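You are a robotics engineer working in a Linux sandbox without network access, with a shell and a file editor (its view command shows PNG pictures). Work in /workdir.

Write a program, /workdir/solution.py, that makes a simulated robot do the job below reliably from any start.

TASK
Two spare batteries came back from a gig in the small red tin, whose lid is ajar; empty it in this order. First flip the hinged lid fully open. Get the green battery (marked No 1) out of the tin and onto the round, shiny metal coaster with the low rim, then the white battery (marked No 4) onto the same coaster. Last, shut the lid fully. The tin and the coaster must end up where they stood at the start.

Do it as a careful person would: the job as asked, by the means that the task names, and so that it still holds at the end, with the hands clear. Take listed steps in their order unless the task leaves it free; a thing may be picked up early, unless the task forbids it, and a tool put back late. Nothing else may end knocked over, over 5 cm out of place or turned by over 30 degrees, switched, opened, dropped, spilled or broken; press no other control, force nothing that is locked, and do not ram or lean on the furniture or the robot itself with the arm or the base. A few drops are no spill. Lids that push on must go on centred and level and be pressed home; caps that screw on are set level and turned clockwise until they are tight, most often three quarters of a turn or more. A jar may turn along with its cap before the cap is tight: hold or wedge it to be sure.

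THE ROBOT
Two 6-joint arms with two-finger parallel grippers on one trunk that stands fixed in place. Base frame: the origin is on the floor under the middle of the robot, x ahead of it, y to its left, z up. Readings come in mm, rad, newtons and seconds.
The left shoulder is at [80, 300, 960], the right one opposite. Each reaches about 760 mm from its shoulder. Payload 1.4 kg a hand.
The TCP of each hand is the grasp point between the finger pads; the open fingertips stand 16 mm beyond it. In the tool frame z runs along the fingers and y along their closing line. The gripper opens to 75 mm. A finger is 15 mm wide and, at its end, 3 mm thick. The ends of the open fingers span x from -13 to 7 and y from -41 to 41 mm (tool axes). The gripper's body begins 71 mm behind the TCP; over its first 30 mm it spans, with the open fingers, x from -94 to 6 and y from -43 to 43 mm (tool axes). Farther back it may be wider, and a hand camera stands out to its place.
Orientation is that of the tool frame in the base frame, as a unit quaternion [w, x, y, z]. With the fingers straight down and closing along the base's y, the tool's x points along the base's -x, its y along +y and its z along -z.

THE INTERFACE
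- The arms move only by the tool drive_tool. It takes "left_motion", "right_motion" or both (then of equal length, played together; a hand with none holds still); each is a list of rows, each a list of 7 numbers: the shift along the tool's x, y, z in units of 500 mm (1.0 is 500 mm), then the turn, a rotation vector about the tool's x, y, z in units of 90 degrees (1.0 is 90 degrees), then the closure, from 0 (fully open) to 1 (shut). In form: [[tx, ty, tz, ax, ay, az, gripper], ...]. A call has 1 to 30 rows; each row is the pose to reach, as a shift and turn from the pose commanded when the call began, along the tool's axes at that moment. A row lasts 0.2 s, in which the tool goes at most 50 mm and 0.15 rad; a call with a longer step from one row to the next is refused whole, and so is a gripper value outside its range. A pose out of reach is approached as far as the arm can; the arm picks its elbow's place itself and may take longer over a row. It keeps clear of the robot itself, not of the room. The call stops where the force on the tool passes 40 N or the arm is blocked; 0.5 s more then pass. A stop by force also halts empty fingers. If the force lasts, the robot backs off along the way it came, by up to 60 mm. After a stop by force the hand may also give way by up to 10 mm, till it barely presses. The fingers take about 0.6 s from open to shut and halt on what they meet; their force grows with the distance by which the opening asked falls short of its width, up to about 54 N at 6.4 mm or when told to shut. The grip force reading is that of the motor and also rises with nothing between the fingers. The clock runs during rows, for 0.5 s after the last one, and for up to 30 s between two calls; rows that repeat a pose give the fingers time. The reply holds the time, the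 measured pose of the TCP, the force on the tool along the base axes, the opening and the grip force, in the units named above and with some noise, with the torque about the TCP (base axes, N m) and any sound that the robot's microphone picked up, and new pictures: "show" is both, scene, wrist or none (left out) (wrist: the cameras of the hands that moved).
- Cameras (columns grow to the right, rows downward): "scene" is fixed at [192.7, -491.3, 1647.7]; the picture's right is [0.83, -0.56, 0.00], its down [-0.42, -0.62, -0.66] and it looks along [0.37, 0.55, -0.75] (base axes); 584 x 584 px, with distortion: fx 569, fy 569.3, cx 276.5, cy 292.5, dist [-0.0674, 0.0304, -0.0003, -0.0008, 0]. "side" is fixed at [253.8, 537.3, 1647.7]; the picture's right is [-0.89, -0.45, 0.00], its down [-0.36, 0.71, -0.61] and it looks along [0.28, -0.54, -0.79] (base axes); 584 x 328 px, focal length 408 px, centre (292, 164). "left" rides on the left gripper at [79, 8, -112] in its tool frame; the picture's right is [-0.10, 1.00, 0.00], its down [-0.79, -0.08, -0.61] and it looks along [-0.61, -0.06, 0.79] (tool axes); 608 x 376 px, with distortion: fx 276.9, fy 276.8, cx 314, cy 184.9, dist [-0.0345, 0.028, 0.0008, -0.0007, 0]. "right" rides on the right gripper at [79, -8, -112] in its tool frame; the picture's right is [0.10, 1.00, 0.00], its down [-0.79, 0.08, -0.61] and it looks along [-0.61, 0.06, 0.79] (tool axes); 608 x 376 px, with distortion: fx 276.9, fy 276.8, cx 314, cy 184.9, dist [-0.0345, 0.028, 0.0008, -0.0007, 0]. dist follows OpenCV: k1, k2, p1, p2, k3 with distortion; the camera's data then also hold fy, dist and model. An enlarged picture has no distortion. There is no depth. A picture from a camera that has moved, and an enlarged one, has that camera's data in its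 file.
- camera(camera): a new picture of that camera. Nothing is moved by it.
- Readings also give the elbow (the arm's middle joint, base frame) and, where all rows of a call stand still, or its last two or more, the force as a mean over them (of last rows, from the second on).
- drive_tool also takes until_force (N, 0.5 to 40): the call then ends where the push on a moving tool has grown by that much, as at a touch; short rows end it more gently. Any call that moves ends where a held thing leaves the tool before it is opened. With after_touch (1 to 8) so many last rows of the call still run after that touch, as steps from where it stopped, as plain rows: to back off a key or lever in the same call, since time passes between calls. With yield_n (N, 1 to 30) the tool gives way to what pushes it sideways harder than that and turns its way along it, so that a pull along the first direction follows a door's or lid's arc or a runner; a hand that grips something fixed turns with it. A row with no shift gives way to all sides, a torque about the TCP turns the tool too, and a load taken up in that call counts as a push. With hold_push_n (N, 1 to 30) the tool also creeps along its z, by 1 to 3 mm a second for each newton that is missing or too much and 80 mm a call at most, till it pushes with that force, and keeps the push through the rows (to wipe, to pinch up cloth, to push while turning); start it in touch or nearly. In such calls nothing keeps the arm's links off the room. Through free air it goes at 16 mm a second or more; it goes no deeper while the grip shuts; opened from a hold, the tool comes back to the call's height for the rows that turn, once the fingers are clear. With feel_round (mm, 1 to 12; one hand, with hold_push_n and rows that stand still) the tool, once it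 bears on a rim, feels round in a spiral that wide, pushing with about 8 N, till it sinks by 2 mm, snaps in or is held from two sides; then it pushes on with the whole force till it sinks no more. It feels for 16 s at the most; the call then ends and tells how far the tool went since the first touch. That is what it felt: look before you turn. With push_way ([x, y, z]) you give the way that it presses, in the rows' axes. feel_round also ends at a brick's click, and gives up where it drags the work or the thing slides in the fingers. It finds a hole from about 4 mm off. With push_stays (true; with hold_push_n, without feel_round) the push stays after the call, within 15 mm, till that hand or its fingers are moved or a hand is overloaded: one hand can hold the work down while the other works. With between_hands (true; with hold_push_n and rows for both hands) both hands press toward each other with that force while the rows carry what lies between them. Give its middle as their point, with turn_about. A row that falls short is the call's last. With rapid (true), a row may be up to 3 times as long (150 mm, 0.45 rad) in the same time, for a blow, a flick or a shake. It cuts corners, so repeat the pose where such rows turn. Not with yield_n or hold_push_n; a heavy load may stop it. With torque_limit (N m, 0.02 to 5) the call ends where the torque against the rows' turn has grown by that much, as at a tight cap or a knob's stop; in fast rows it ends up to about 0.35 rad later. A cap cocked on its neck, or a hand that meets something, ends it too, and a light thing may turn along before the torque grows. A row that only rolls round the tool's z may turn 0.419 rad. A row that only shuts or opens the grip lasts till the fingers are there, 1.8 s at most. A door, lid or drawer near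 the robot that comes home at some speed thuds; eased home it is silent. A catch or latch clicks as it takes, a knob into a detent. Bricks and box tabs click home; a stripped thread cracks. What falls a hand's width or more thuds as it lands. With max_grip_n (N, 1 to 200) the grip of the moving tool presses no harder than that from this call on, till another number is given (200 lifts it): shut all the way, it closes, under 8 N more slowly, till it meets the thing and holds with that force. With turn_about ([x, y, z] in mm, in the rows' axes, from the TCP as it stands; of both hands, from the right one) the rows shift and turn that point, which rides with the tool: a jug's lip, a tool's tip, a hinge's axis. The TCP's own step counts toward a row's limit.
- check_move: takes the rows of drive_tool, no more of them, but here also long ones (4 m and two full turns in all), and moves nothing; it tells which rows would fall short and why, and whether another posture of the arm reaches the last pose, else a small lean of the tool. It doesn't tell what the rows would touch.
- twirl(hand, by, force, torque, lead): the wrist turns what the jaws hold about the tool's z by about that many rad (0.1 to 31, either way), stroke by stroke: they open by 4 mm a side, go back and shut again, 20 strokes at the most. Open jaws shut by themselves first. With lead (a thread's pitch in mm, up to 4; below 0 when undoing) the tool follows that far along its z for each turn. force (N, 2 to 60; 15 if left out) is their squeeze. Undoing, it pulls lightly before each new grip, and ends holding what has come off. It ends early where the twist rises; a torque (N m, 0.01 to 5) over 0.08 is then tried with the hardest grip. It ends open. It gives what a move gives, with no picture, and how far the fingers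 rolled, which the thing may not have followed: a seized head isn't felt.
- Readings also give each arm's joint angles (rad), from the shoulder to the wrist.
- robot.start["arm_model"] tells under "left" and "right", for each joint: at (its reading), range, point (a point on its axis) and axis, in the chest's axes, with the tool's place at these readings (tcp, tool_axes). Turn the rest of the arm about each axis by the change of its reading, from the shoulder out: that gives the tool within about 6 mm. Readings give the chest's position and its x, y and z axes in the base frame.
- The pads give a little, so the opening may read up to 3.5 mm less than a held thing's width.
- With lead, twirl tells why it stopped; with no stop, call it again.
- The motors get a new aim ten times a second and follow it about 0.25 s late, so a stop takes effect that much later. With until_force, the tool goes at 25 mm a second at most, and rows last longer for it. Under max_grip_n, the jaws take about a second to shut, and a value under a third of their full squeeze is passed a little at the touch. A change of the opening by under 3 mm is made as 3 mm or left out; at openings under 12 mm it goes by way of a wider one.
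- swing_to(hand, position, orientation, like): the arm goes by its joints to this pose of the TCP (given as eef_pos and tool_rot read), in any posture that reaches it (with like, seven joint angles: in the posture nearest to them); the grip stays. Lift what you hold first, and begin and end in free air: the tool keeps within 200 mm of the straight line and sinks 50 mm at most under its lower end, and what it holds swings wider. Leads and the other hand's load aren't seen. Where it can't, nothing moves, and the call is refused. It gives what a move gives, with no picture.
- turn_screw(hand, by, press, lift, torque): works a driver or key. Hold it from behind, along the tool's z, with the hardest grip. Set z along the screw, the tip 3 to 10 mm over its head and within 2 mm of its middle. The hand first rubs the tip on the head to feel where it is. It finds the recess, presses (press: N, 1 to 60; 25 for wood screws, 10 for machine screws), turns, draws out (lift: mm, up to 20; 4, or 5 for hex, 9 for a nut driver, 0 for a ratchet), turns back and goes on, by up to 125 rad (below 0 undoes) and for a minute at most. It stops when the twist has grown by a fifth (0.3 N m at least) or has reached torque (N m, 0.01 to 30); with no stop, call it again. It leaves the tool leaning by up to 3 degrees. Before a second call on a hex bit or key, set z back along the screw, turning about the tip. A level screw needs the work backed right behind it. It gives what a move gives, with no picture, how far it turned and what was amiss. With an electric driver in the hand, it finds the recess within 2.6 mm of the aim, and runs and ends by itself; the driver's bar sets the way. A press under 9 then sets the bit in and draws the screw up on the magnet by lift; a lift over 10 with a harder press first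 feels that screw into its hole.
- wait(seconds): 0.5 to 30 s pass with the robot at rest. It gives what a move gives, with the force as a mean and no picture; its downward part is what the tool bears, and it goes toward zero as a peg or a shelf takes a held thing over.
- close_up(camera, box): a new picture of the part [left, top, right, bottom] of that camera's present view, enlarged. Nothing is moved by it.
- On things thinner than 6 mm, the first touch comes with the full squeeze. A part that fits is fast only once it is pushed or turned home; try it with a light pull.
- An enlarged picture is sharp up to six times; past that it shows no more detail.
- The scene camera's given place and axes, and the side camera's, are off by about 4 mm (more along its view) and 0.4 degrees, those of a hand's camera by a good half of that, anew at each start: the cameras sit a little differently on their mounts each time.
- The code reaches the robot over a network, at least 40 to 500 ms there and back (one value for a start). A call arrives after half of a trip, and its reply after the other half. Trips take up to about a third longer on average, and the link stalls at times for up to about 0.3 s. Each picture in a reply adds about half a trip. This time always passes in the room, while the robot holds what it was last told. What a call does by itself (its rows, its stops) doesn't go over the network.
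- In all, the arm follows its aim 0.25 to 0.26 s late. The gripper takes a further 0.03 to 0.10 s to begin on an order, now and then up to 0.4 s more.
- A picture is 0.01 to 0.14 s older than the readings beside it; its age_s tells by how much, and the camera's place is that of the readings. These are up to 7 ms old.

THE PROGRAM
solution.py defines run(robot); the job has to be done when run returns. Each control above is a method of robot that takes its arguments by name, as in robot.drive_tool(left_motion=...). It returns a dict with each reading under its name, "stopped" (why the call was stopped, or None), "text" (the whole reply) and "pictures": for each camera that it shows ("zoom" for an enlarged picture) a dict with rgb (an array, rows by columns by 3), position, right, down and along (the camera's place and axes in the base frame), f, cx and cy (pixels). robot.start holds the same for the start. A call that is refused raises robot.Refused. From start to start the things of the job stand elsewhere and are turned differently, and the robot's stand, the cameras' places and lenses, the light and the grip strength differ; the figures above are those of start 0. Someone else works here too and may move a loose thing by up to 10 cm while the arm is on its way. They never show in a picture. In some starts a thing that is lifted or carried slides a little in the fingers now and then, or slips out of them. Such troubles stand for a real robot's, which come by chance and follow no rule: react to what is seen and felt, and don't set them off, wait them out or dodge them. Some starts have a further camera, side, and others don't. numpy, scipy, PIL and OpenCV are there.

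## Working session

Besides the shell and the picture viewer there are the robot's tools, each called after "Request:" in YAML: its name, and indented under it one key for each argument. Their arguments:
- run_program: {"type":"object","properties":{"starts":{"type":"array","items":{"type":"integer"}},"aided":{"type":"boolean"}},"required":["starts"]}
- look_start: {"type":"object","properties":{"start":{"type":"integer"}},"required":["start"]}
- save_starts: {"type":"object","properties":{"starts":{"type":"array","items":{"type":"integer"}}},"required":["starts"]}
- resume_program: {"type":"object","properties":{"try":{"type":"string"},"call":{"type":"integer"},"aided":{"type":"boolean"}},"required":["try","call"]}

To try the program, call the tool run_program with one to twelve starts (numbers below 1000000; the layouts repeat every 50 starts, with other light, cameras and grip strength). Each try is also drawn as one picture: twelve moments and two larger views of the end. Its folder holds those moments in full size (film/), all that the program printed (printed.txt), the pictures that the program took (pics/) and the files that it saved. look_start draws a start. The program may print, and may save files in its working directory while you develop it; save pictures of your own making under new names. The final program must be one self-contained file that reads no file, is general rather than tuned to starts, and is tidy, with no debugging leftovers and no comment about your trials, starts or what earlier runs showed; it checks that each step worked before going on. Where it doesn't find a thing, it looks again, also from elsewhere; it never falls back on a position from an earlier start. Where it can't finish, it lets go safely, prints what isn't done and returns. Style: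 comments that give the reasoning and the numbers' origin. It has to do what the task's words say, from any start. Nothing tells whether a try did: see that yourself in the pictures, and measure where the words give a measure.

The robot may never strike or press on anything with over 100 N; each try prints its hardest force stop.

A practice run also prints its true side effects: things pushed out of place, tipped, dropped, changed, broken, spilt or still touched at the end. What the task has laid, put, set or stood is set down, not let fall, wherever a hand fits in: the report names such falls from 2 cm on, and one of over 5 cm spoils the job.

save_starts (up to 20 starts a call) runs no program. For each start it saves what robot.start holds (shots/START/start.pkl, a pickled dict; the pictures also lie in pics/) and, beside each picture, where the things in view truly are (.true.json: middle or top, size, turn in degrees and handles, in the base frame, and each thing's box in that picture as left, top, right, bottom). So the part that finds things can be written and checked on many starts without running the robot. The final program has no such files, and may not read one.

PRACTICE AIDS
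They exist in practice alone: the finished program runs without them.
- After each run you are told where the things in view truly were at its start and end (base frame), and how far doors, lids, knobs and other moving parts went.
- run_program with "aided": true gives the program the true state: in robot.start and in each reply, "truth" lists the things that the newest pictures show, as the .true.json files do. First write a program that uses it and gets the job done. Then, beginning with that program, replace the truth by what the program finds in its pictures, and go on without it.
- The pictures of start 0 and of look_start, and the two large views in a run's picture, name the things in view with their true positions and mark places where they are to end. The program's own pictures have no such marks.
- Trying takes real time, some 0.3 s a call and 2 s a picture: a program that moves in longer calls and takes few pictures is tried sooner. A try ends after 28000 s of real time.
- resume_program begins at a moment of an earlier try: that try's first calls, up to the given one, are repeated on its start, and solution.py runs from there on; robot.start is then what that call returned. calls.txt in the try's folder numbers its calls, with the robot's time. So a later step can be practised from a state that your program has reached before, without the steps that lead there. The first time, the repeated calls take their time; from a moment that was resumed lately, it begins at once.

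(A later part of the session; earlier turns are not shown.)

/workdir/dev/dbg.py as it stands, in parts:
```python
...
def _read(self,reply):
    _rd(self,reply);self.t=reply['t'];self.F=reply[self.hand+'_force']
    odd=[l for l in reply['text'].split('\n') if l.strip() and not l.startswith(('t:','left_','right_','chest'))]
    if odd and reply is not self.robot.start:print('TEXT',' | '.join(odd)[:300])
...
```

Request:
run_program:
  starts: [21,48,4,6]
  aided: true

```text
start 21: the program ran to its end; ended at 107 s after 49 calls; force stops 0; side effects: none; picture: runs/015_start21/film.png
truly, at the start (base frame, mm): pick tin lid middle [621.0, 1.0, 971.0], turned to 29.6 degrees (shut 0.0, open 115.0); rechargeable battery middle [608.0, 10.0, 942.0], turned -90.0 degrees; metal coaster middle [780.0, -126.0, 937.0], turned -148.0 degrees; rechargeable battery middle [633.0, -11.0, 942.0], turned -90.0 degrees; keypad full stop key middle [620.0, 288.0, 946.0], slid to -0.0 (shut 0.0, open 2.0); keypad zero key middle [620.0, 316.0, 946.0], slid to -0.0 (shut 0.0, open 2.0); clear key middle [620.0, 269.0, 946.0], slid to -0.0 (shut 0.0, open 2.0); right arrow key middle [620.0, 349.0, 946.0], slid to -0.0 (shut 0.0, open 2.0); down arrow key middle [620.0, 368.0, 946.0], slid to -0.0 (shut 0.0, open 2.0); left arrow key middle [620.0, 386.0, 946.0], slid to -0.0 (shut 0.0, open 2.0); keypad two key middle [640.0, 306.0, 947.0], slid to -0.0 (shut 0.0, open 2.0); keypad three key middle [640.0, 288.0, 947.0], slid to -0.0 (shut 0.0, open 2.0); keypad one key middle [640.0, 325.0, 947.0], slid to -0.0 (shut 0.0, open 2.0); keypad enter key middle [640.0, 269.0, 947.0], slid to -0.0 (shut 0.0, open 2.0); right control key middle [620.0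, 416.0, 946.0], slid to -0.0 (shut 0.0, open 2.0); up arrow key middle [640.0, 368.0, 947.0], slid to -0.0 (shut 0.0, open 2.0)
truly, at the end (base frame, mm): pick tin lid middle [650.0, 36.0, 986.0], turned to 115.0 degrees (shut 0.0, open 115.0); rechargeable battery middle [608.0, 15.0, 942.0], turned -90.0 degrees; metal coaster middle [780.0, -126.0, 937.0], turned -148.0 degrees; rechargeable battery middle [632.0, -3.0, 942.0], turned -90.0 degrees; keypad full stop key middle [620.0, 288.0, 946.0], slid to -0.0 (shut 0.0, open 2.0); keypad zero key middle [620.0, 316.0, 946.0], slid to -0.0 (shut 0.0, open 2.0); clear key middle [620.0, 269.0, 946.0], slid to -0.0 (shut 0.0, open 2.0); right arrow key middle [620.0, 349.0, 946.0], slid to -0.0 (shut 0.0, open 2.0); down arrow key middle [620.0, 368.0, 946.0], slid to -0.0 (shut 0.0, open 2.0); left arrow key middle [620.0, 386.0, 946.0], slid to -0.0 (shut 0.0, open 2.0); keypad two key middle [640.0, 306.0, 947.0], slid to -0.0 (shut 0.0, open 2.0); keypad three key middle [640.0, 288.0, 947.0], slid to -0.0 (shut 0.0, open 2.0); keypad one key middle [640.0, 325.0, 947.0], slid to -0.0 (shut 0.0, open 2.0); keypad enter key middle [640.0, 269.0, 947.0], slid to -0.0 (shut 0.0, open 2.0); right control key middle [620.0, 416.0, 946.0], slid to -0.0 (shut 0.0, open 2.0); up arrow key middle [640.0, 368.0, 947.0], slid to -0.0 (shut 0.0, open 2.0)
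truly, parts that move: pick tin lid turns from 0 (shut) to 115 (open) degrees: 29.6 at the start, 29.6 to 115 on the way, 115 at the end; keypad full stop key slides from 0 (shut) to 2 (open) mm: -0 at the start, -0 to -0 on the way, -0 at the end; keypad zero key slides from 0 (shut) to 2 (open) mm: -0 at the start, -0 to -0 on the way, -0 at the end; clear key slides from 0 (shut) to 2 (open) mm: -0 at the start, -0 to -0 on the way, -0 at the end; right arrow key slides from 0 (shut) to 2 (open) mm: -0 at the start, -0 to -0 on the way, -0 at the end; down arrow key slides from 0 (shut) to 2 (open) mm: -0 at the start, -0 to -0 on the way, -0 at the end; left arrow key slides from 0 (shut) to 2 (open) mm: -0 at the start, -0 to -0 on the way, -0 at the end; keypad two key slides from 0 (shut) to 2 (open) mm: -0 at the start, -0 to -0 on the way, -0 at the end
 co [ 786.7 -125.5] desk 931.9 0.1s
  [21] green 0.82 tin [615.2  16.5 940.9] yaw 0 true [608.  15. 942.] 0.2s
  [22] white 0.79 tin [629.1  -1.8 940.9] yaw 176 true [632.  -3. 942.] 0.3s
Trying again: the battery or the coaster is out of reach
TEXT right joints allow a turn about the tool's z of: [0.349, -1.047]
    right to [ 567.2  -35.6 1028.5] miss [ 0.3  0.2 -0.5] w 75.1 t 88.8 F [2.0, 1.1, 2.2]
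  [23] fit tin right q 0.96 s 0.2 tin [627.3   1.7] yaw -40.3 lid 115.8 co [ 786.7 -125.5] desk 931.9 0.1s
  [24] green 0.82 tin [615.1  16.5 940.9] yaw -1 true [608.  15. 942.] 0.2s
  [25] white 0.78 tin [628.8  -0.6 940.9] yaw 174 true [632.  -3. 942.] 0.2s
Trying again: the battery or the coaster is out of reach
TEXT right joints allow a turn about the tool's z of: [0.349, -1.047]
    right to [ 567.1  -35.6 1028.6] miss [0.5 0.4 0.7] w 75.1 t 92.4 F [1.8, 0.3, 1.6]
  [26] fit tin right q 0.96 s 0.1 tin [627.3   1.7] yaw -40.3 lid 115.8 co [ 786.7 -125.5] desk 931.9 0.1s
  [27] green 0.80 tin [615.2  16.5 940.9] yaw 0 true [608.  15. 942.] 0.2s
  [28] white 0.80 tin [629.2  -1.8 940.9] yaw 176 true [632.  -3. 942.] 0.2s
Trying again: the battery or the coaster is out of reach
TEXT right joints allow a turn about the tool's z of: [0.349, -1.047]
    right to [ 567.1  -35.6 1028.6] miss [ 0.2 -0.1 -0.1] w 75.1 t 96.3 F [-5.4, -1.2, -2.6]
  [29] fit tin right q 0.96 s 0.3 tin [627.3   1.7] yaw -40.3 lid 115.8 co [ 786.7 -125.5] desk 931.9 0.1s
  [30] green 0.80 tin [615.1  16.8 940.9] yaw -2 true [608.  15. 942.] 0.2s
  [31] white 0.79 tin [629.2  -1.7 940.9] yaw 176 true [632.  -3. 942.] 0.3s
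Trying again: the battery or the coaster is out of reach
TEXT right joints allow a turn about the tool's z of: [0.349, -1.047]
    right to [ 566.9  -35.3 1028.6] miss [ 0.2  0.  -0.2] w 75.1 t 100.2 F [0.0, 0.3, -0.3]
  [32] fit tin right q 0.96 s 0.3 tin [627.3   1.7] yaw -40.3 lid 115.8 co [ 786.7 -125.5] desk 931.9 0.1s
  [33] green 0.82 tin [615.2  16.5 940.9] yaw 0 true [608.  15. 942.] 0.3s
  [34] white 0.79 tin [629.2  -1.7 940.9] yaw 176 true [632.  -3. 942.] 0.4s
Trying again: the battery or the coaster is out of reach
Stopped, as it went wrong too often. Not done: lay the green battery on the coaster; lay the white battery on the coaster; shut the lid; see that both batteries still lie on the coaster
TEXT right joints allow a turn about the tool's z of: [2.094, -2.094]
    right to [ 426.6 -300.1 1060. ] miss [ 0.7 -0.7 -1.4] w 75.1 t 106.5 F [3.7, 1.2, 2.0]

start 48: the program ran to its end; ended at 127 s after 72 calls; force stops 0; side effects: none; picture: runs/015_start48/film.png
truly, at the start (base frame, mm): pick tin lid middle [621.0, 101.0, 971.0], turned to 29.6 degrees (shut 0.0, open 115.0); rechargeable battery middle [608.0, 110.0, 942.0], turned -90.0 degrees; metal coaster middle [767.0, 9.0, 937.0], turned -101.0 degrees; rechargeable battery middle [633.0, 90.0, 942.0], turned -90.0 degrees; clear key middle [620.0, 369.0, 946.0], slid to -0.0 (shut 0.0, open 2.0); keypad full stop key middle [620.0, 388.0, 946.0], slid to -0.0 (shut 0.0, open 2.0); keypad zero key middle [620.0, 416.0, 946.0], slid to -0.0 (shut 0.0, open 2.0); keypad enter key middle [640.0, 369.0, 947.0], slid to -0.0 (shut 0.0, open 2.0); keypad three key middle [640.0, 388.0, 947.0], slid to -0.0 (shut 0.0, open 2.0); keypad equals key middle [661.0, 369.0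, 948.0], slid to -0.0 (shut 0.0, open 2.0); keypad one key middle [640.0, 425.0, 947.0], slid to -0.0 (shut 0.0, open 2.0); keypad six key middle [661.0, 388.0, 948.0], slid to -0.0 (shut 0.0, open 2.0); mouse pad middle [685.0, -301.0, 934.0], turned -90.0 degrees; keypad four key middle [661.0, 425.0, 948.0], slid to -0.0 (shut 0.0, open 2.0); keypad plus key middle [682.0, 369.0, 950.0], slid to -0.0 (shut 0.0, open 2.0); pick tin middle [620.0, 100.0, 943.0], turned -40.0 degrees
truly, at the end (base frame, mm): pick tin lid middle [650.0, 135.0, 987.0], turned to 113.2 degrees (shut 0.0, open 115.0); rechargeable battery middle [593.0, 5.0, 940.0], turned -90.0 degrees; metal coaster middle [767.0, 9.0, 937.0], turned -101.0 degrees; rechargeable battery middle [633.0, 89.0, 942.0], turned -90.0 degrees; clear key middle [620.0, 369.0, 946.0], slid to -0.0 (shut 0.0, open 2.0); keypad full stop key middle [620.0, 388.0, 946.0], slid to -0.0 (shut 0.0, open 2.0); keypad enter key middle [640.0, 369.0, 947.0], slid to -0.0 (shut 0.0, open 2.0); keypad zero key middle [620.0, 416.0, 946.0], slid to -0.0 (shut 0.0, open 2.0); keypad three key middle [640.0, 388.0, 947.0], slid to -0.0 (shut 0.0, open 2.0); right arrow key middle [620.0, 449.0, 946.0], slid to -0.0 (shut 0.0, open 2.0); keypad equals key middle [661.0, 369.0, 948.0], slid to -0.0 (shut 0.0, open 2.0); keypad one key middle [640.0, 425.0, 947.0], slid to -0.0 (shut 0.0, open 2.0); keypad six key middle [661.0, 388.0, 948.0], slid to -0.0 (shut 0.0, open 2.0); down arrow key middle [620.0, 468.0, 946.0], slid to -0.0 (shut 0.0, open 2.0); mouse pad middle [685.0, -301.0, 934.0], turned -90.0 degrees; keypad plus key middle [682.0, 369.0, 950.0], slid to -0.0 (shut 0.0, open 2.0)
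truly, parts that move: pick tin lid turns from 0 (shut) to 115 (open) degrees: 29.6 at the start, 29.6 to 113.2 on the way, 113.2 at the end; clear key slides from 0 (shut) to 2 (open) mm: -0 at the start, -0 to -0 on the way, -0 at the end; keypad full stop key slides from 0 (shut) to 2 (open) mm: -0 at the start, -0 to -0 on the way, -0 at the end; keypad zero key slides from 0 (shut) to 2 (open) mm: -0 at the start, -0 to -0 on the way, -0 at the end; keypad enter key slides from 0 (shut) to 2 (open) mm: -0 at the start, -0 to -0 on the way, -0 at the end; keypad three key slides from 0 (shut) to 2 (open) mm: -0 at the start, -0 to -0 on the way, -0 at the end; keypad equals key slides from 0 (shut) to 2 (open) mm: -0 at the start, -0 to -0 on the way, -0 at the end; keypad one key slides from 0 (shut) to 2 (open) mm: -0 at the start, -0 to -0 on the way, -0 at the end
in [620.5  99.3] yaw -40.0 lid 113.5 co [766.8   7.2] desk 936.1 0.1s
  [20] green 0.84 mat [592.9   4.1 943.1] yaw -0 true [593.   5. 940.] 0.3s
PLAN right 50/21 -> right 50/21 0.9s
TEXT left joints allow a turn about the tool's z of: [2.094, -2.094]
    left to [ 427.7  301.  1060. ] miss [ 2.1 -1.  -0.2] w 74.8 t 99.6 F [3.8, -0.2, 2.4]
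TEXT right joints allow a turn about the tool's z of: [2.094, -2.094]
TEXT right joints allow a turn about the tool's z of: [2.094, -2.094]
    right to [ 427.5 -300.4 1060. ] miss [2.4 0.  2.2] w 75.1 t 103.6 F [0.9, -0.9, 0.4]
TEXT right joints allow a turn about the tool's z of: [3.491, -0.698]
TEXT right joints allow a turn about the tool's z of: [3.491, -0.698]
    right to [ 515.4   55.2 1061.1] miss [-0.5 -0.7  1.9] w 75.1 t 111.3 F [-3.1, -5.5, -2.8]
  [21] fit tin right q 0.66 s 1.3 tin [622.  100.8] yaw -40.1 lid 113.5 co [768.2   8.5] desk 936.6 0.1s
  [22] fit tin right q 0.71 s 3.8 tin [622.1  85.7] yaw -217.1 lid 116.6 co [766.8   7.2] desk 936.1 0.4s
TEXT right joints allow a turn about the tool's z of: [0.175, -0.349]
    right to [ 552.6   25.9 1081.1] miss [ 0.  -1.8  4.4] w 75.1 t 115.0 F [1.8, 1.6, 1.7]
  [23] fit tin right q 0.43 s 3.3 tin [619.8  97.2] yaw -214.2 lid 112.0 co [766.8   7.1] desk 935.7 0.1s
  [24] fit tin right q 0.86 s 4.0 tin [617.9  96.6] yaw -35.4 lid 114.9 co [766.8   7.1] desk 935.4 0.5s
TEXT right joints allow a turn about the tool's z of: [0.175, -0.349]
    right to [ 552.6   31.  1075. ] miss [0.1 1.6 0.7] w 75.1 t 117.9 F [-2.6, -3.1, -2.2]
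  [25] fit tin right q 0.60 s 2.9 tin [616.4  95.9] yaw -35.9 lid 113.3 co [766.8   7. ] desk 935.3 0.1s
  [26] fit tin right q 0.51 s 3.6 tin [614.2 102. ] yaw -217.1 lid 116.3 co [766.8   7.1] desk 935.5 0.4s
  [27] fit tin right q 0.15 s 1.6 tin [641.9 103.5] yaw -321.6 lid 108.7 co [766.8   7. ] desk 935.4 0.4s
  [28] fit tin right q 0.42 s 1.0 tin [353.9  58.2] yaw -347.5 lid 113.5 co [766.8   7.1] desk 935.5 0.4s
  [29] fit tin scene q 1.00 s 0.3 tin [619.8  98. ] yaw -40.3 lid 113.4 co [766.8   7.1] desk 935.4 0.1s
Stopped, as the tin could not be measured. Not done: lay the green battery on the coaster; lay the white battery on the coaster; shut the lid; see that both batteries still lie on the coaster
TEXT right joints allow a turn about the tool's z of: [2.094, -2.094]
TEXT right joints allow a turn about the tool's z of: [2.094, -2.094]
    right to [ 427.5 -300.4 1060. ] miss [ 0.1 -2.2 -0.4] w 75.1 t 127.2 F [4.1, 0.3, 2.4]

start 4: the program ran to its end; ended at 98 s after 44 calls; force stops 0; side effects: none; picture: runs/015_start4/film.png
truly, at the start (base frame, mm): pick tin lid middle [571.0, 51.0, 971.0], turned to 29.6 degrees (shut 0.0, open 115.0); rechargeable battery middle [558.0, 60.0, 942.0], turned -90.0 degrees; metal coaster middle [488.0, -80.0, 937.0], turned 70.0 degrees; rechargeable battery middle [583.0, 40.0, 942.0], turned -90.0 degrees; clear key middle [570.0, 319.0, 946.0], slid to -0.0 (shut 0.0, open 2.0); keypad full stop key middle [570.0, 338.0, 946.0], slid to -0.0 (shut 0.0, open 2.0); keypad zero key middle [570.0, 366.0, 946.0], slid to -0.0 (shut 0.0, open 2.0); right arrow key middle [570.0, 399.0, 946.0], slid to -0.0 (shut 0.0, open 2.0); keypad enter key middle [590.0, 319.0, 947.0], slid to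 -0.0 (shut 0.0, open 2.0); keypad three key middle [590.0, 338.0, 947.0], slid to -0.0 (shut 0.0, open 2.0); down arrow key middle [570.0, 418.0, 946.0], slid to -0.0 (shut 0.0, open 2.0); keypad two key middle [590.0, 356.0, 947.0], slid to -0.0 (shut 0.0, open 2.0); keypad one key middle [590.0, 375.0, 947.0], slid to -0.0 (shut 0.0, open 2.0); left arrow key middle [570.0, 436.0, 946.0], slid to -0.0 (shut 0.0, open 2.0); keypad equals key middle [611.0, 319.0, 948.0], slid to -0.0 (shut 0.0, open 2.0); up arrow key middle [590.0, 418.0, 947.0], slid to -0.0 (shut 0.0, open 2.0)
truly, at the end (base frame, mm): pick tin lid middle [600.0, 86.0, 986.0], turned to 115.0 degrees (shut 0.0, open 115.0); rechargeable battery middle [558.0, 65.0, 942.0], turned -90.0 degrees; metal coaster middle [488.0, -80.0, 937.0], turned 70.0 degrees; rechargeable battery middle [582.0, 49.0, 942.0], turned -90.0 degrees; clear key middle [570.0, 319.0, 946.0], slid to -0.0 (shut 0.0, open 2.0); keypad full stop key middle [570.0, 338.0, 946.0], slid to -0.0 (shut 0.0, open 2.0); keypad zero key middle [570.0, 366.0, 946.0], slid to -0.0 (shut 0.0, open 2.0); right arrow key middle [570.0, 399.0, 946.0], slid to -0.0 (shut 0.0, open 2.0); keypad enter key middle [590.0, 319.0, 947.0], slid to -0.0 (shut 0.0, open 2.0); keypad three key middle [590.0, 338.0, 947.0], slid to -0.0 (shut 0.0, open 2.0); down arrow key middle [570.0, 418.0, 946.0], slid to -0.0 (shut 0.0, open 2.0); keypad two key middle [590.0, 356.0, 947.0], slid to -0.0 (shut 0.0, open 2.0); keypad one key middle [590.0, 375.0, 947.0], slid to -0.0 (shut 0.0, open 2.0); left arrow key middle [570.0, 436.0, 946.0], slid to -0.0 (shut 0.0, open 2.0); keypad equals key middle [611.0, 319.0, 948.0], slid to -0.0 (shut 0.0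, open 2.0); up arrow key middle [590.0, 418.0, 947.0], slid to -0.0 (shut 0.0, open 2.0)
truly, parts that move: pick tin lid turns from 0 (shut) to 115 (open) degrees: 29.6 at the start, 29.6 to 115 on the way, 115 at the end; clear key slides from 0 (shut) to 2 (open) mm: -0 at the start, -0 to -0 on the way, -0 at the end; keypad full stop key slides from 0 (shut) to 2 (open) mm: -0 at the start, -0 to -0 on the way, -0 at the end; keypad zero key slides from 0 (shut) to 2 (open) mm: -0 at the start, -0 to -0 on the way, -0 at the end; right arrow key slides from 0 (shut) to 2 (open) mm: -0 at the start, -0 to -0 on the way, -0 at the end; keypad enter key slides from 0 (shut) to 2 (open) mm: -0 at the start, -0 to -0 on the way, -0 at the end; keypad three key slides from 0 (shut) to 2 (open) mm: -0 at the start, -0 to -0 on the way, -0 at the end; down arrow key slides from 0 (shut) to 2 (open) mm: -0 at the start, -0 to -0 on the way, -0 at the end
w -39.8 lid 115.4 co [491.6 -80.2] desk 928.8 0.1s
  [21] green 0.83 tin [563.2  63.6 937.8] yaw 1 true [558.  65. 942.] 0.2s
  [22] white 0.83 tin [577.6  47.9 937.8] yaw -179 true [582.  49. 942.] 0.2s
Trying again: the battery or the coaster is out of reach
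TEXT right joints allow a turn about the tool's z of: [0.349, -3.84]
    right to [ 521.7    5.2 1030.5] miss [ 0.9 -0.3  2.3] w 74.2 t 77.8 F [3.2, 1.4, 1.3]
  [23] fit tin right q 0.93 s 0.6 tin [575.4  48.9] yaw -39.8 lid 115.4 co [491.6 -80.2] desk 928.8 0.1s
  [24] green 0.82 tin [563.1  63.9 937.8] yaw 1 true [558.  65. 942.] 0.2s
  [25] white 0.82 tin [577.3  48.  937.8] yaw -179 true [582.  49. 942.] 0.2s
Trying again: the battery or the coaster is out of reach
TEXT right joints allow a turn about the tool's z of: [0.349, -3.84]
    right to [ 522.     4.7 1030.5] miss [0.8 0.2 2.2] w 74.2 t 82.5 F [-0.4, -1.1, -2.9]
  [26] fit tin right q 0.92 s 0.3 tin [575.3  48.8] yaw -39.8 lid 115.4 co [491.6 -80.2] desk 928.8 0.1s
  [27] green 0.84 tin [562.8  63.4 937.8] yaw 1 true [558.  65. 942.] 0.2s
  [28] white 0.85 tin [577.6  47.9 937.8] yaw -180 true [582.  49. 942.] 0.2s
Trying again: the battery or the coaster is out of reach
TEXT right joints allow a turn about the tool's z of: [0.349, -3.84]
    right to [ 521.9    4.6 1030.5] miss [0.2 0.5 2.1] w 74.2 t 86.7 F [-1.0, 1.5, -1.5]
  [29] fit tin right q 0.92 s 0.6 tin [575.3  48.8] yaw -39.8 lid 115.4 co [491.6 -80.2] desk 928.8 0.1s
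  [30] green 0.83 tin [563.1  63.4 937.8] yaw 1 true [558.  65. 942.] 0.2s
  [31] white 0.84 tin [577.2  48.  937.8] yaw 178 true [582.  49. 942.] 0.3s
Trying again: the battery or the coaster is out of reach
TEXT right joints allow a turn about the tool's z of: [0.349, -3.84]
    right to [ 521.8    5.1 1030.6] miss [0.3 0.8 1. ] w 74.2 t 91.3 F [-1.3, 0.2, -2.9]
  [32] fit tin right q 0.91 s 0.4 tin [575.3  48.8] yaw -39.8 lid 115.4 co [491.6 -80.2] desk 928.8 0.1s
  [33] green 0.84 tin [563.4  63.7 937.8] yaw 2 true [558.  65. 942.] 0.2s
  [34] white 0.84 tin [577.8  47.8 937.8] yaw -179 true [582.  49. 942.] 0.2s
Trying again: the battery or the coaster is out of reach
Stopped, as it went wrong too often. Not done: lay the green battery on the coaster; lay the white battery on the coaster; shut the lid; see that both batteries still lie on the coaster
TEXT right joints allow a turn about the tool's z of: [2.094, -2.094]
    right to [ 332.9 -300.4 1060. ] miss [-0.2  0.8 -1.2] w 74.2 t 98.3 F [1.9, 0.7, 1.4]

start 6: the program ran to its end; ended at 93 s after 52 calls; force stops 0; side effects: none; picture: runs/015_start6/film.png
truly, at the start (base frame, mm): pick tin lid middle [521.0, 101.0, 971.0], turned to 29.5 degrees (shut 0.0, open 115.0); rechargeable battery middle [508.0, 110.0, 942.0], turned -90.0 degrees; metal coaster middle [559.0, -34.0, 937.0], turned -99.0 degrees; rechargeable battery middle [533.0, 89.0, 942.0], turned -90.0 degrees; desk up key middle [382.0, -546.0, 887.0], slid to -0.0 (shut 0.0, open 2.0); desk down key middle [382.0, -572.0, 887.0], slid to -0.0 (shut 0.0, open 2.0); clear key middle [520.0, 369.0, 946.0], slid to -0.0 (shut 0.0, open 2.0); keypad full stop key middle [520.0, 388.0, 946.0], slid to -0.0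 (shut 0.0, open 2.0); keypad zero key middle [520.0, 416.0, 946.0], slid to -0.0 (shut 0.0, open 2.0); right arrow key middle [520.0, 449.0, 946.0], slid to -0.0 (shut 0.0, open 2.0); down arrow key middle [520.0, 468.0, 946.0], slid to -0.0 (shut 0.0, open 2.0); keypad enter key middle [540.0, 369.0, 947.0], slid to -0.0 (shut 0.0, open 2.0); keypad three key middle [540.0, 388.0, 947.0], slid to -0.0 (shut 0.0, open 2.0); keypad two key middle [540.0, 406.0, 947.0], slid to -0.0 (shut 0.0, open 2.0); keypad one key middle [540.0, 425.0, 947.0], slid to -0.0 (shut 0.0, open 2.0); left arrow key middle [520.0, 486.0, 946.0], slid to -0.0 (shut 0.0, open 2.0)
truly, at the end (base frame, mm): pick tin lid middle [550.0, 136.0, 986.0], turned to 115.0 degrees (shut 0.0, open 115.0); rechargeable battery middle [508.0, 115.0, 942.0], turned -90.0 degrees; metal coaster middle [559.0, -34.0, 937.0], turned -99.0 degrees; rechargeable battery middle [532.0, 99.0, 942.0], turned -90.0 degrees; clear key middle [520.0, 369.0, 946.0], slid to -0.0 (shut 0.0, open 2.0); keypad full stop key middle [520.0, 388.0, 946.0], slid to -0.0 (shut 0.0, open 2.0); keypad zero key middle [520.0, 416.0, 946.0], slid to -0.0 (shut 0.0, open 2.0); right arrow key middle [520.0, 449.0, 946.0], slid to -0.0 (shut 0.0, open 2.0); down arrow key middle [520.0, 468.0, 946.0], slid to -0.0 (shut 0.0, open 2.0); keypad enter key middle [540.0, 369.0, 947.0], slid to -0.0 (shut 0.0, open 2.0); desk up key middle [382.0, -546.0, 887.0], slid to -0.0 (shut 0.0, open 2.0); keypad three key middle [540.0, 388.0, 947.0], slid to -0.0 (shut 0.0, open 2.0); keypad two key middle [540.0, 406.0, 947.0], slid to -0.0 (shut 0.0, open 2.0); keypad one key middle [540.0, 425.0, 947.0], slid to -0.0 (shut 0.0, open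 2.0); left arrow key middle [520.0, 486.0, 946.0], slid to -0.0 (shut 0.0, open 2.0); up arrow key middle [540.0, 468.0, 947.0], slid to -0.0 (shut 0.0, open 2.0)
truly, parts that move: pick tin lid turns from 0 (shut) to 115 (open) degrees: 29.5 at the start, 29.5 to 115 on the way, 115 at the end; desk up key slides from 0 (shut) to 2 (open) mm: -0 at the start, -0 to -0 on the way, -0 at the end; desk down key slides from 0 (shut) to 2 (open) mm: -0 at the start, -0 to -0 on the way, -0 at the end; clear key slides from 0 (shut) to 2 (open) mm: -0 at the start, -0 to -0 on the way, -0 at the end; keypad full stop key slides from 0 (shut) to 2 (open) mm: -0 at the start, -0 to -0 on the way, -0 at the end; keypad zero key slides from 0 (shut) to 2 (open) mm: -0 at the start, -0 to -0 on the way, -0 at the end; right arrow key slides from 0 (shut) to 2 (open) mm: -0 at the start, -0 to -0 on the way, -0 at the end; down arrow key slides from 0 (shut) to 2 (open) mm: -0 at the start, -0 to -0 on the way, -0 at the end
9 lid 114.1 co [562.3 -36.1] desk 933.8 0.1s
  [25] green 0.77 tin [511.4 114.  942.8] yaw -0 true [508. 115. 942.] 0.2s
  [26] white 0.87 tin [525.6  97.6 942.8] yaw 178 true [532.  99. 942.] 0.3s
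Trying again: the battery or the coaster is out of reach
TEXT right joints allow a turn about the tool's z of: [0.349, -3.84]
    right to [ 473.1   59.2 1037.8] miss [ 0.2 -0.1 -1. ] w 74.8 t 74.0 F [-3.3, -2.8, -2.3]
  [27] fit tin right q 0.87 s 0.5 tin [523.3  98.6] yaw -39.9 lid 114.1 co [562.3 -36.1] desk 933.9 0.1s
  [28] green 0.84 tin [511.3 114.  942.9] yaw -0 true [508. 115. 942.] 0.2s
  [29] white 0.87 tin [525.8  97.8 942.9] yaw 178 true [532.  99. 942.] 0.2s
Trying again: the battery or the coaster is out of reach
TEXT right joints allow a turn about the tool's z of: [0.349, -3.84]
    right to [ 472.9   59.5 1037.5] miss [-1.2 -0.5 -2. ] w 74.8 t 77.7 F [1.1, 0.3, 1.9]
  [30] fit tin right q 0.89 s 0.3 tin [523.3  98.6] yaw -39.8 lid 114.0 co [562.3 -36.1] desk 933.9 0.1s
  [31] green 0.84 tin [511.4 113.9 942.9] yaw -0 true [508. 115. 942.] 0.2s
  [32] white 0.88 tin [526.2  97.7 942.9] yaw -180 true [532.  99. 942.] 0.2s
Trying again: the battery or the coaster is out of reach
TEXT right joints allow a turn about the tool's z of: [0.349, -3.84]
    right to [ 473.1   59.5 1037.5] miss [-0.7 -0.1 -0.1] w 74.8 t 81.5 F [1.1, 0.6, 2.6]
  [33] fit tin right q 0.82 s 0.4 tin [523.3  98.6] yaw -39.8 lid 114.0 co [562.3 -36.1] desk 933.9 0.1s
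  [34] green 0.83 tin [511.6 113.9 942.9] yaw 1 true [508. 115. 942.] 0.2s
  [35] white 0.87 tin [525.8  97.6 942.9] yaw 178 true [532.  99. 942.] 0.3s
Trying again: the battery or the coaster is out of reach
TEXT right joints allow a turn about the tool's z of: [0.349, -3.84]
    right to [ 473.3   59.1 1037.3] miss [-0.1  0.1  0.3] w 74.8 t 85.7 F [0.1, 0.4, 0.9]
  [36] fit tin right q 0.86 s 0.5 tin [523.3  98.6] yaw -39.8 lid 113.9 co [562.3 -36.1] desk 933.9 0.1s
  [37] green 0.84 tin [511.8 113.6 942.9] yaw 1 true [508. 115. 942.] 0.2s
  [38] white 0.86 tin [525.4  98.1 942.9] yaw -180 true [532.  99. 942.] 0.2s
Trying again: the battery or the coaster is out of reach
Stopped, as it went wrong too often. Not done: lay the green battery on the coaster; lay the white battery on the coaster; shut the lid; see that both batteries still lie on the coaster
TEXT right joints allow a turn about the tool's z of: [2.094, -2.269]
    right to [ 322.4 -378.5 1060. ] miss [ 0.6 -0.2 -1.5] w 74.8 t 93.2 F [2.3, 1.2, 2.0]
```

```bash
cd /workdir/dev; sed -i "s/not l.startswith(('t:','left_','right_','chest'))/not l.startswith(('t:','left_','right_','chest')) and 'joints allow' not in l/" dbg.py; for s in 4 21 48; do echo == $s; grep -v "joints allow" ../runs/015_start$s/printed.txt | cut -c1-170 | head -28; done
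```

```text
== 4
  [1] fit tin scene q 0.94 s 4.1 tin [563.5  50.1] yaw -39.6 lid 29.9 co [0. 0.] desk 926.7 0.1s
  [2] fit tin scene q 0.88 s 0.5 tin [563.2  50.4] yaw -39.6 lid 29.9 co [0. 0.] desk 926.8 0.1s
  [3] fit tin side q 1.00 s 1.0 tin [567.5  50.9] yaw -39.9 lid 29.9 co [0. 0.] desk 928.7 0.1s
  [4] fit coaster scene q 1.00 s 0.9 tin [568.4  50.7] yaw -39.9 lid 29.7 co [486.1 -80. ] desk 929.7 0.1s
  [5] fit coaster scene q 1.00 s 0.7 tin [568.8  50.6] yaw -39.9 lid 29.7 co [486.7 -80.4] desk 930.6 0.0s
  [6] fit coaster side q 0.98 s 1.1 tin [567.5  49.5] yaw -39.8 lid 29.7 co [485.5 -81.2] desk 929.2 0.0s
Done: find the tin and the coaster
    right to [ 332.9 -300.4 1060. ] miss [ 0.3 -0.8 -2.6] w 75.1 t 9.2 F [-2.8, -0.5, -2.4]
    right to [ 480.3   11.8 1072.3] miss [ 0.2 -0.7  0.4] w 75.1 t 16.6 F [-3.1, -5.7, -3.1]
  [7] fit tin right q 0.96 s 2.8 tin [572.5  49.8] yaw -39.9 lid 29.9 co [490.1 -80.6] desk 930.3 0.1s
    open 0.0 -> 0.0 t 23.3
    right to [510.2  -5.5 977. ] miss [0.1 0.5 2.5] w 0.0 t 32.1 F [3.3, 2.1, -0.3]
  [8] fit tin right q 1.00 s 2.2 tin [574.   49.9] yaw -39.9 lid 29.8 co [491.6 -80.6] desk 929.2 0.1s
    right to [514.4  -3.5 978.8] miss [-0.4 -0.1 -5.4] w 0.0 t 34.4 F [-2.9, -1.9, 0.2]
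    right to [514.4  -3.5 978.8] miss [-0.4 -1.  -0.3] w 0.0 t 36.2 F [-1.7, -1.5, 1.0]
  [9] fit tin right q 1.00 s 1.0 tin [573.9  49.9] yaw -39.9 lid 29.8 co [491.6 -80.7] desk 929.2 0.1s
    right to [552.6  23.7 961. ] miss [-0.7  0.8  0.5] w 0.0 t 40.5 F [-3.7, -2.3, 1.2]
    right to [599.9  79.7 996.3] miss [-1.   0.8 -0.5] w 0.0 t 47.3 F [-5.4, -3.2, -0.3]
    right to [ 558.    49.7 1015.8] miss [0.8 0.4 2.1] w 0.0 t 51.9 F [4.8, 2.7, -0.2]
    right to [ 520.5    7.  1030. ] miss [ 0.3 -0.7  5.6] w 74.2 t 56.7 F [-0.7, -0.1, -2.0]
  [10] fit tin right q 0.91 s 1.3 tin [575.5  49. ] yaw -39.8 lid 115.3 co [491.7 -80.3] desk 929.0 0.3s
Done: open the lid
    right to [ 521.9    5.2 1030.6] miss [ 0.6 -1.1  3.3] w 74.2 t 59.5 F [-1.5, -0.3, -1.6]
  [11] fit tin right q 0.92 s 0.6 tin [575.5  48.9] yaw -39.8 lid 115.4 co [491.7 -80.2] desk 928.9 0.1s
  [12] green 0.82 tin [563.2  63.5 937.9] yaw 1 true [558.  65. 942.] 0.2s
  [13] white 0.84 tin [577.8  48.  937.9] yaw -180 true [582.  49. 942.] 0.2s
Trying again: the battery or the coaster is out of reach
    right to [ 521.7    4.8 1030.8] miss [ 0.  -1.2  3.3] w 74.2 t 64.0 F [0.7, 0.4, -1.4]
== 21
  [1] fit tin scene q 0.94 s 4.0 tin [627.4   5.8] yaw -40.3 lid 29.8 co [0. 0.] desk 930.7 0.1s
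  [2] fit tin scene q 0.88 s 1.9 tin [627.6   5.6] yaw -40.3 lid 29.9 co [0. 0.] desk 931.5 0.1s
  [3] fit tin side q 0.74 s 0.8 tin [624.1   4.8] yaw -40.1 lid 29.9 co [0. 0.] desk 932.4 0.0s
  [4] fit coaster scene q 1.00 s 1.1 tin [623.2   3.9] yaw -40.3 lid 29.9 co [ 783.4 -123.9] desk 932.0 0.1s
  [5] fit coaster scene q 1.00 s 0.9 tin [622.7   3.3] yaw -40.3 lid 29.9 co [ 782.7 -124.7] desk 932.1 0.1s
  [6] fit coaster side q 0.83 s 0.5 tin [622.8   3.1] yaw -40.3 lid 29.9 co [ 782.8 -124.6] desk 931.5 0.1s
Done: find the tin and the coaster
    right to [ 426.6 -300.1 1060. ] miss [0.8 0.3 1.6] w 75.1 t 11.1 F [2.8, -0.3, 1.3]
    right to [ 547.   -54.2 1074.6] miss [-1.1  0.6  2.6] w 75.1 t 20.5 F [-4.2, -2.5, -2.0]
  [7] fit tin right q 0.99 s 1.9 tin [626.    2.4] yaw -40.4 lid 29.9 co [ 785.8 -125.7] desk 932.2 0.1s
    open 0.0 -> 0.0 t 27.5
    right to [561.1 -45.4 987.6] miss [1.7 1.  2.4] w 0.0 t 36.4 F [3.9, 1.5, -1.6]
  [8] fit tin right q 0.99 s 1.6 tin [626.7   2.4] yaw -40.4 lid 29.8 co [ 786.5 -125.7] desk 931.7 0.1s
    right to [563.4 -44.6 987.6] miss [1.4 1.1 0.4] w 0.0 t 39.2 F [-3.1, -1.7, 0.2]
    right to [563.4 -44.6 987.6] miss [ 1.3 -0.   2.2] w 0.0 t 41.0 F [-3.4, -0.7, 0.7]
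    right to [563.4 -44.6 987.6] miss [-0.2  0.9  2.3] w 0.0 t 42.7 F [-3.6, -0.9, -0.5]
  [9] fit tin right q 1.00 s 0.8 tin [626.8   2.5] yaw -40.4 lid 29.8 co [ 786.5 -125.6] desk 932.0 0.1s
    right to [563.2 -43.8 987.3] miss [-0.  -0.8  0.7] w 0.0 t 45.4 F [0.3, 0.0, -0.2]
    right to [601.3 -23.4 962.1] miss [1.6 0.5 4.2] w 0.0 t 49.6 F [-5.2, -3.1, -0.1]
    right to [601.3 -23.4 962.1] miss [-1.4 -0.8 -1.2] w 0.0 t 51.6 F [-0.8, 0.2, -0.4]
    right to [601.3 -23.4 962.1] miss [0.5 0.5 2.3] w 0.0 t 53.3 F [3.7, 0.7, 0.2]
    right to [649.   32.7 998.4] miss [-0.6  0.4 -0.2] w 0.0 t 60.7 F [-5.1, -3.3, 0.0]
    right to [ 607.8    8.5 1025.9] miss [-0.3  0.4  2.4] w 0.0 t 65.6 F [6.3, 2.3, 1.6]
    right to [ 566.6  -34.2 1028.2] miss [ 0.9 -0.5  2. ] w 75.1 t 70.3 F [0.1, 0.3, -1.4]
  [10] fit tin right q 0.95 s 0.7 tin [627.2   1.8] yaw -40.3 lid 115.8 co [ 786.7 -125.5] desk 931.9 0.1s
Done: open the lid
    right to [ 566.9  -35.2 1029. ] miss [ 0.6 -0.6  0.4] w 75.1 t 73.3 F [-1.1, -1.1, -1.8]
  [11] fit tin right q 0.96 s 0.3 tin [627.3   1.7] yaw -40.3 lid 115.8 co [ 786.7 -125.5] desk 931.9 0.1s
== 48
  [1] fit tin scene q 0.99 s 4.0 tin [622.1 100.1] yaw -39.9 lid 29.4 co [0. 0.] desk 934.8 0.1s
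  [2] fit tin scene q 0.64 s 4.7 tin [621.9  99.6] yaw -39.9 lid 30.0 co [0. 0.] desk 934.8 0.1s
  [3] fit tin side q 0.99 s 5.4 tin [621.2  99.7] yaw -40.0 lid 30.0 co [0. 0.] desk 934.5 0.1s
  [4] fit coaster scene q 1.00 s 0.5 tin [621.   99.5] yaw -40.0 lid 30.0 co [768.3   9.2] desk 935.2 0.1s
  [5] fit coaster scene q 1.00 s 0.3 tin [621.   99.5] yaw -40.0 lid 30.0 co [768.2   9.3] desk 935.4 0.0s
  [6] fit coaster side q 1.00 s 1.7 tin [619.4  98.5] yaw -40.0 lid 30.0 co [766.6   7.3] desk 936.2 0.0s
Done: find the tin and the coaster
    left to [ 427.7  301.  1060. ] miss [0.8 0.9 1.1] w 75.1 t 6.5 F [1.3, 0.2, 0.3]
    left to [ 525.4  112.7 1079.4] miss [-1.1  0.6  2.5] w 75.1 t 12.8 F [-4.1, 2.3, -2.9]
  [7] fit tin left q 0.99 s 1.3 tin [619.9  97.6] yaw -40.0 lid 29.9 co [767.2   6.6] desk 936.0 0.1s
    open 0.0 -> 0.0 t 19.1
    left to [549.7  55.8 993.3] miss [ 0.3 -0.3  1.4] w 0.0 t 22.8 F [-1.2, 2.9, 1.0]
  [8] fit tin left q 0.98 s 1.0 tin [619.7  98.3] yaw -40.1 lid 29.8 co [766.8   7. ] desk 935.9 0.1s
    left to [548.6  55.3 993. ] miss [-0.2 -1.   4.9] w 0.0 t 24.6 F [2.7, -2.9, -0.7]
    left to [548.6  55.3 993. ] miss [-0.3 -0.2  2.9] w 0.0 t 26.2 F [2.4, -2.8, -0.3]
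    left to [591.   75.2 975.6] miss [ 1.3 -0.2  0.3] w 0.0 t 30.1 F [-4.3, 3.7, -0.5]
    left to [591.   75.2 975.6] miss [ 0.4 -0.1  1.7] w 0.0 t 31.5 F [-5.5, 3.5, 0.2]
    left to [ 638.   130.8 1010.2] miss [ 0.4  0.3 -2.3] w 0.0 t 37.9 F [-1.1, -0.6, 0.6]
    left to [ 592.3  107.2 1029.8] miss [-0.5  0.4  2.2] w 0.0 t 42.3 F [5.0, -3.5, 0.1]
    left to [ 553.7   95.4 1040. ] miss [-1.1  2.2  1.1] w 75.1 t 47.8 F [1.1, -2.2, -0.5]
  [9] fit tin left q 0.98 s 1.0 tin [620.  100.4] yaw -39.8 lid 113.6 co [766.7   7.1] desk 936.0 0.1s
Done: open the lid
    left to [ 554.4   97.9 1040.8] miss [-0.6  1.6 -1. ] w 75.1 t 49.9 F [3.8, -3.6, 1.8]
  [10] fit tin left q 0.98 s 0.2 tin [620.  100.5] yaw -39.8 lid 113.6 co [766.8   7.1] desk 936.1 0.1s
  [11] green 0.82 tin [607.8 109.8 945.1] yaw -1 true [608. 110. 942.] 0.2s
  [12] white 0.84 tin [631.9  89.2 945.1] yaw -1 true [633.  89. 942.] 0.2s
PLAN left 43/0 -> right 50/21 0.5s
    left to [ 669.2   63.6 1043.4] miss [-1.2  0.2 -0.6] w 75.1 t 53.7 F [-6.7, 2.3, -2.3]
```

View /workdir/runs/015_start4/film.png

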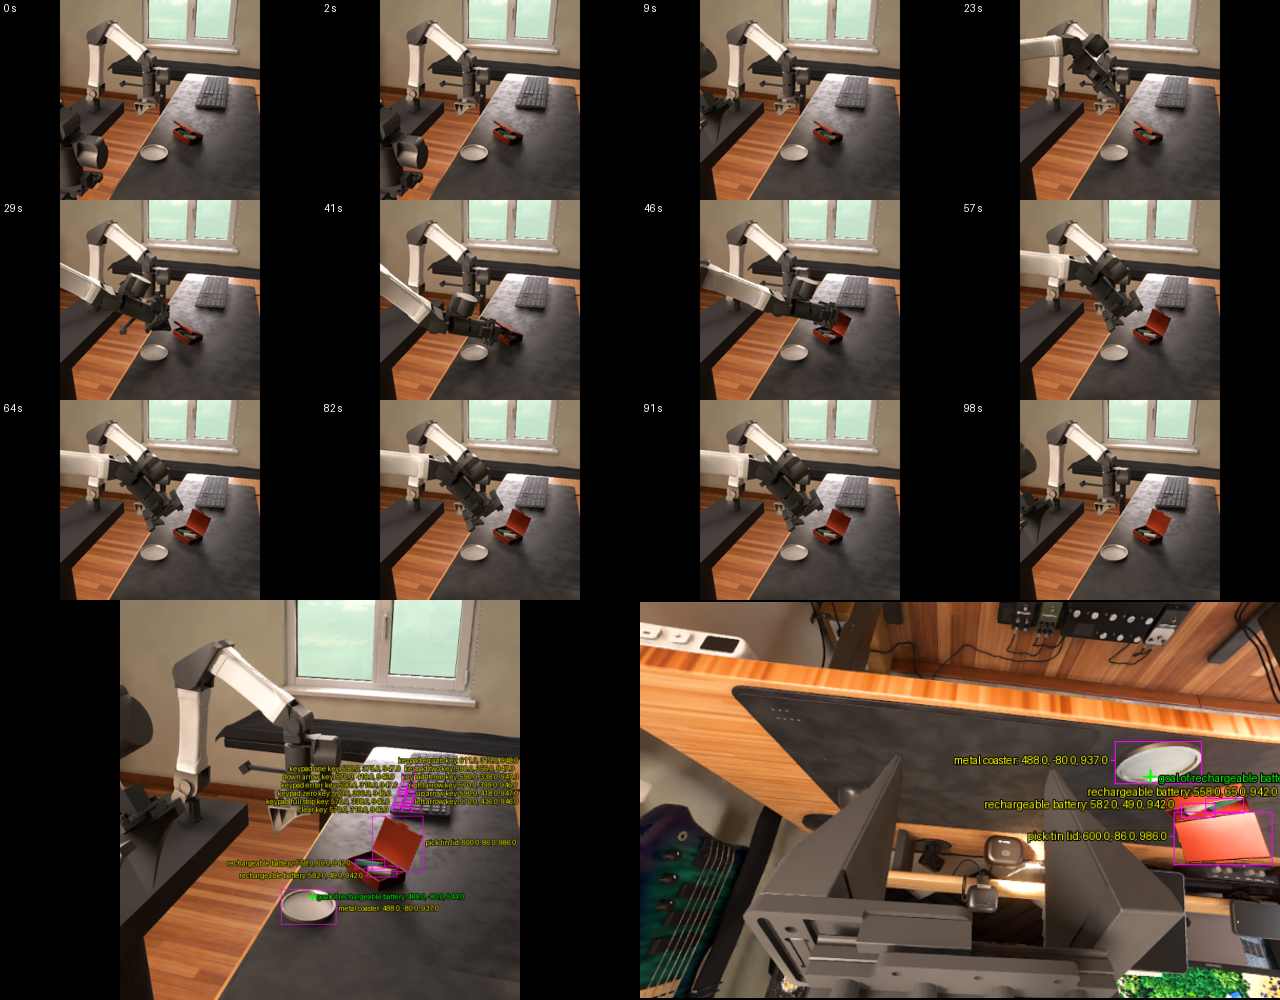

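```bash
cd /workdir/dev; cat tile.py; python3 tile.py /tmp/a.png 2 ../runs/015_start4/d13* ../runs/015_start21/d13* ../runs/015_start48/d21* ../runs/015_start48/d25*; ls /tmp/a.png
```

```text
import sys,numpy as np,cv2
from PIL import Image
out=sys.argv[1];n=int(sys.argv[2]);fs=sys.argv[3:]
ims=[np.array(Image.open(f).convert('RGB')) for f in fs]
H=max(i.shape[0] for i in ims);W=max(i.shape[1] for i in ims)
rows=(len(ims)+n-1)//n
M=np.zeros((rows*H,n*W,3),np.uint8)
for k,i in enumerate(ims):
    i=i.copy();cv2.putText(i,fs[k].split('/')[-1][:-4],(5,18),0,0.55,(255,255,0),2)
    M[k//n*H:k//n*H+i.shape[0],k%n*W:k%n*W+i.shape[1]]=i
Image.fromarray(M).save(out)
/tmp/a.png
```

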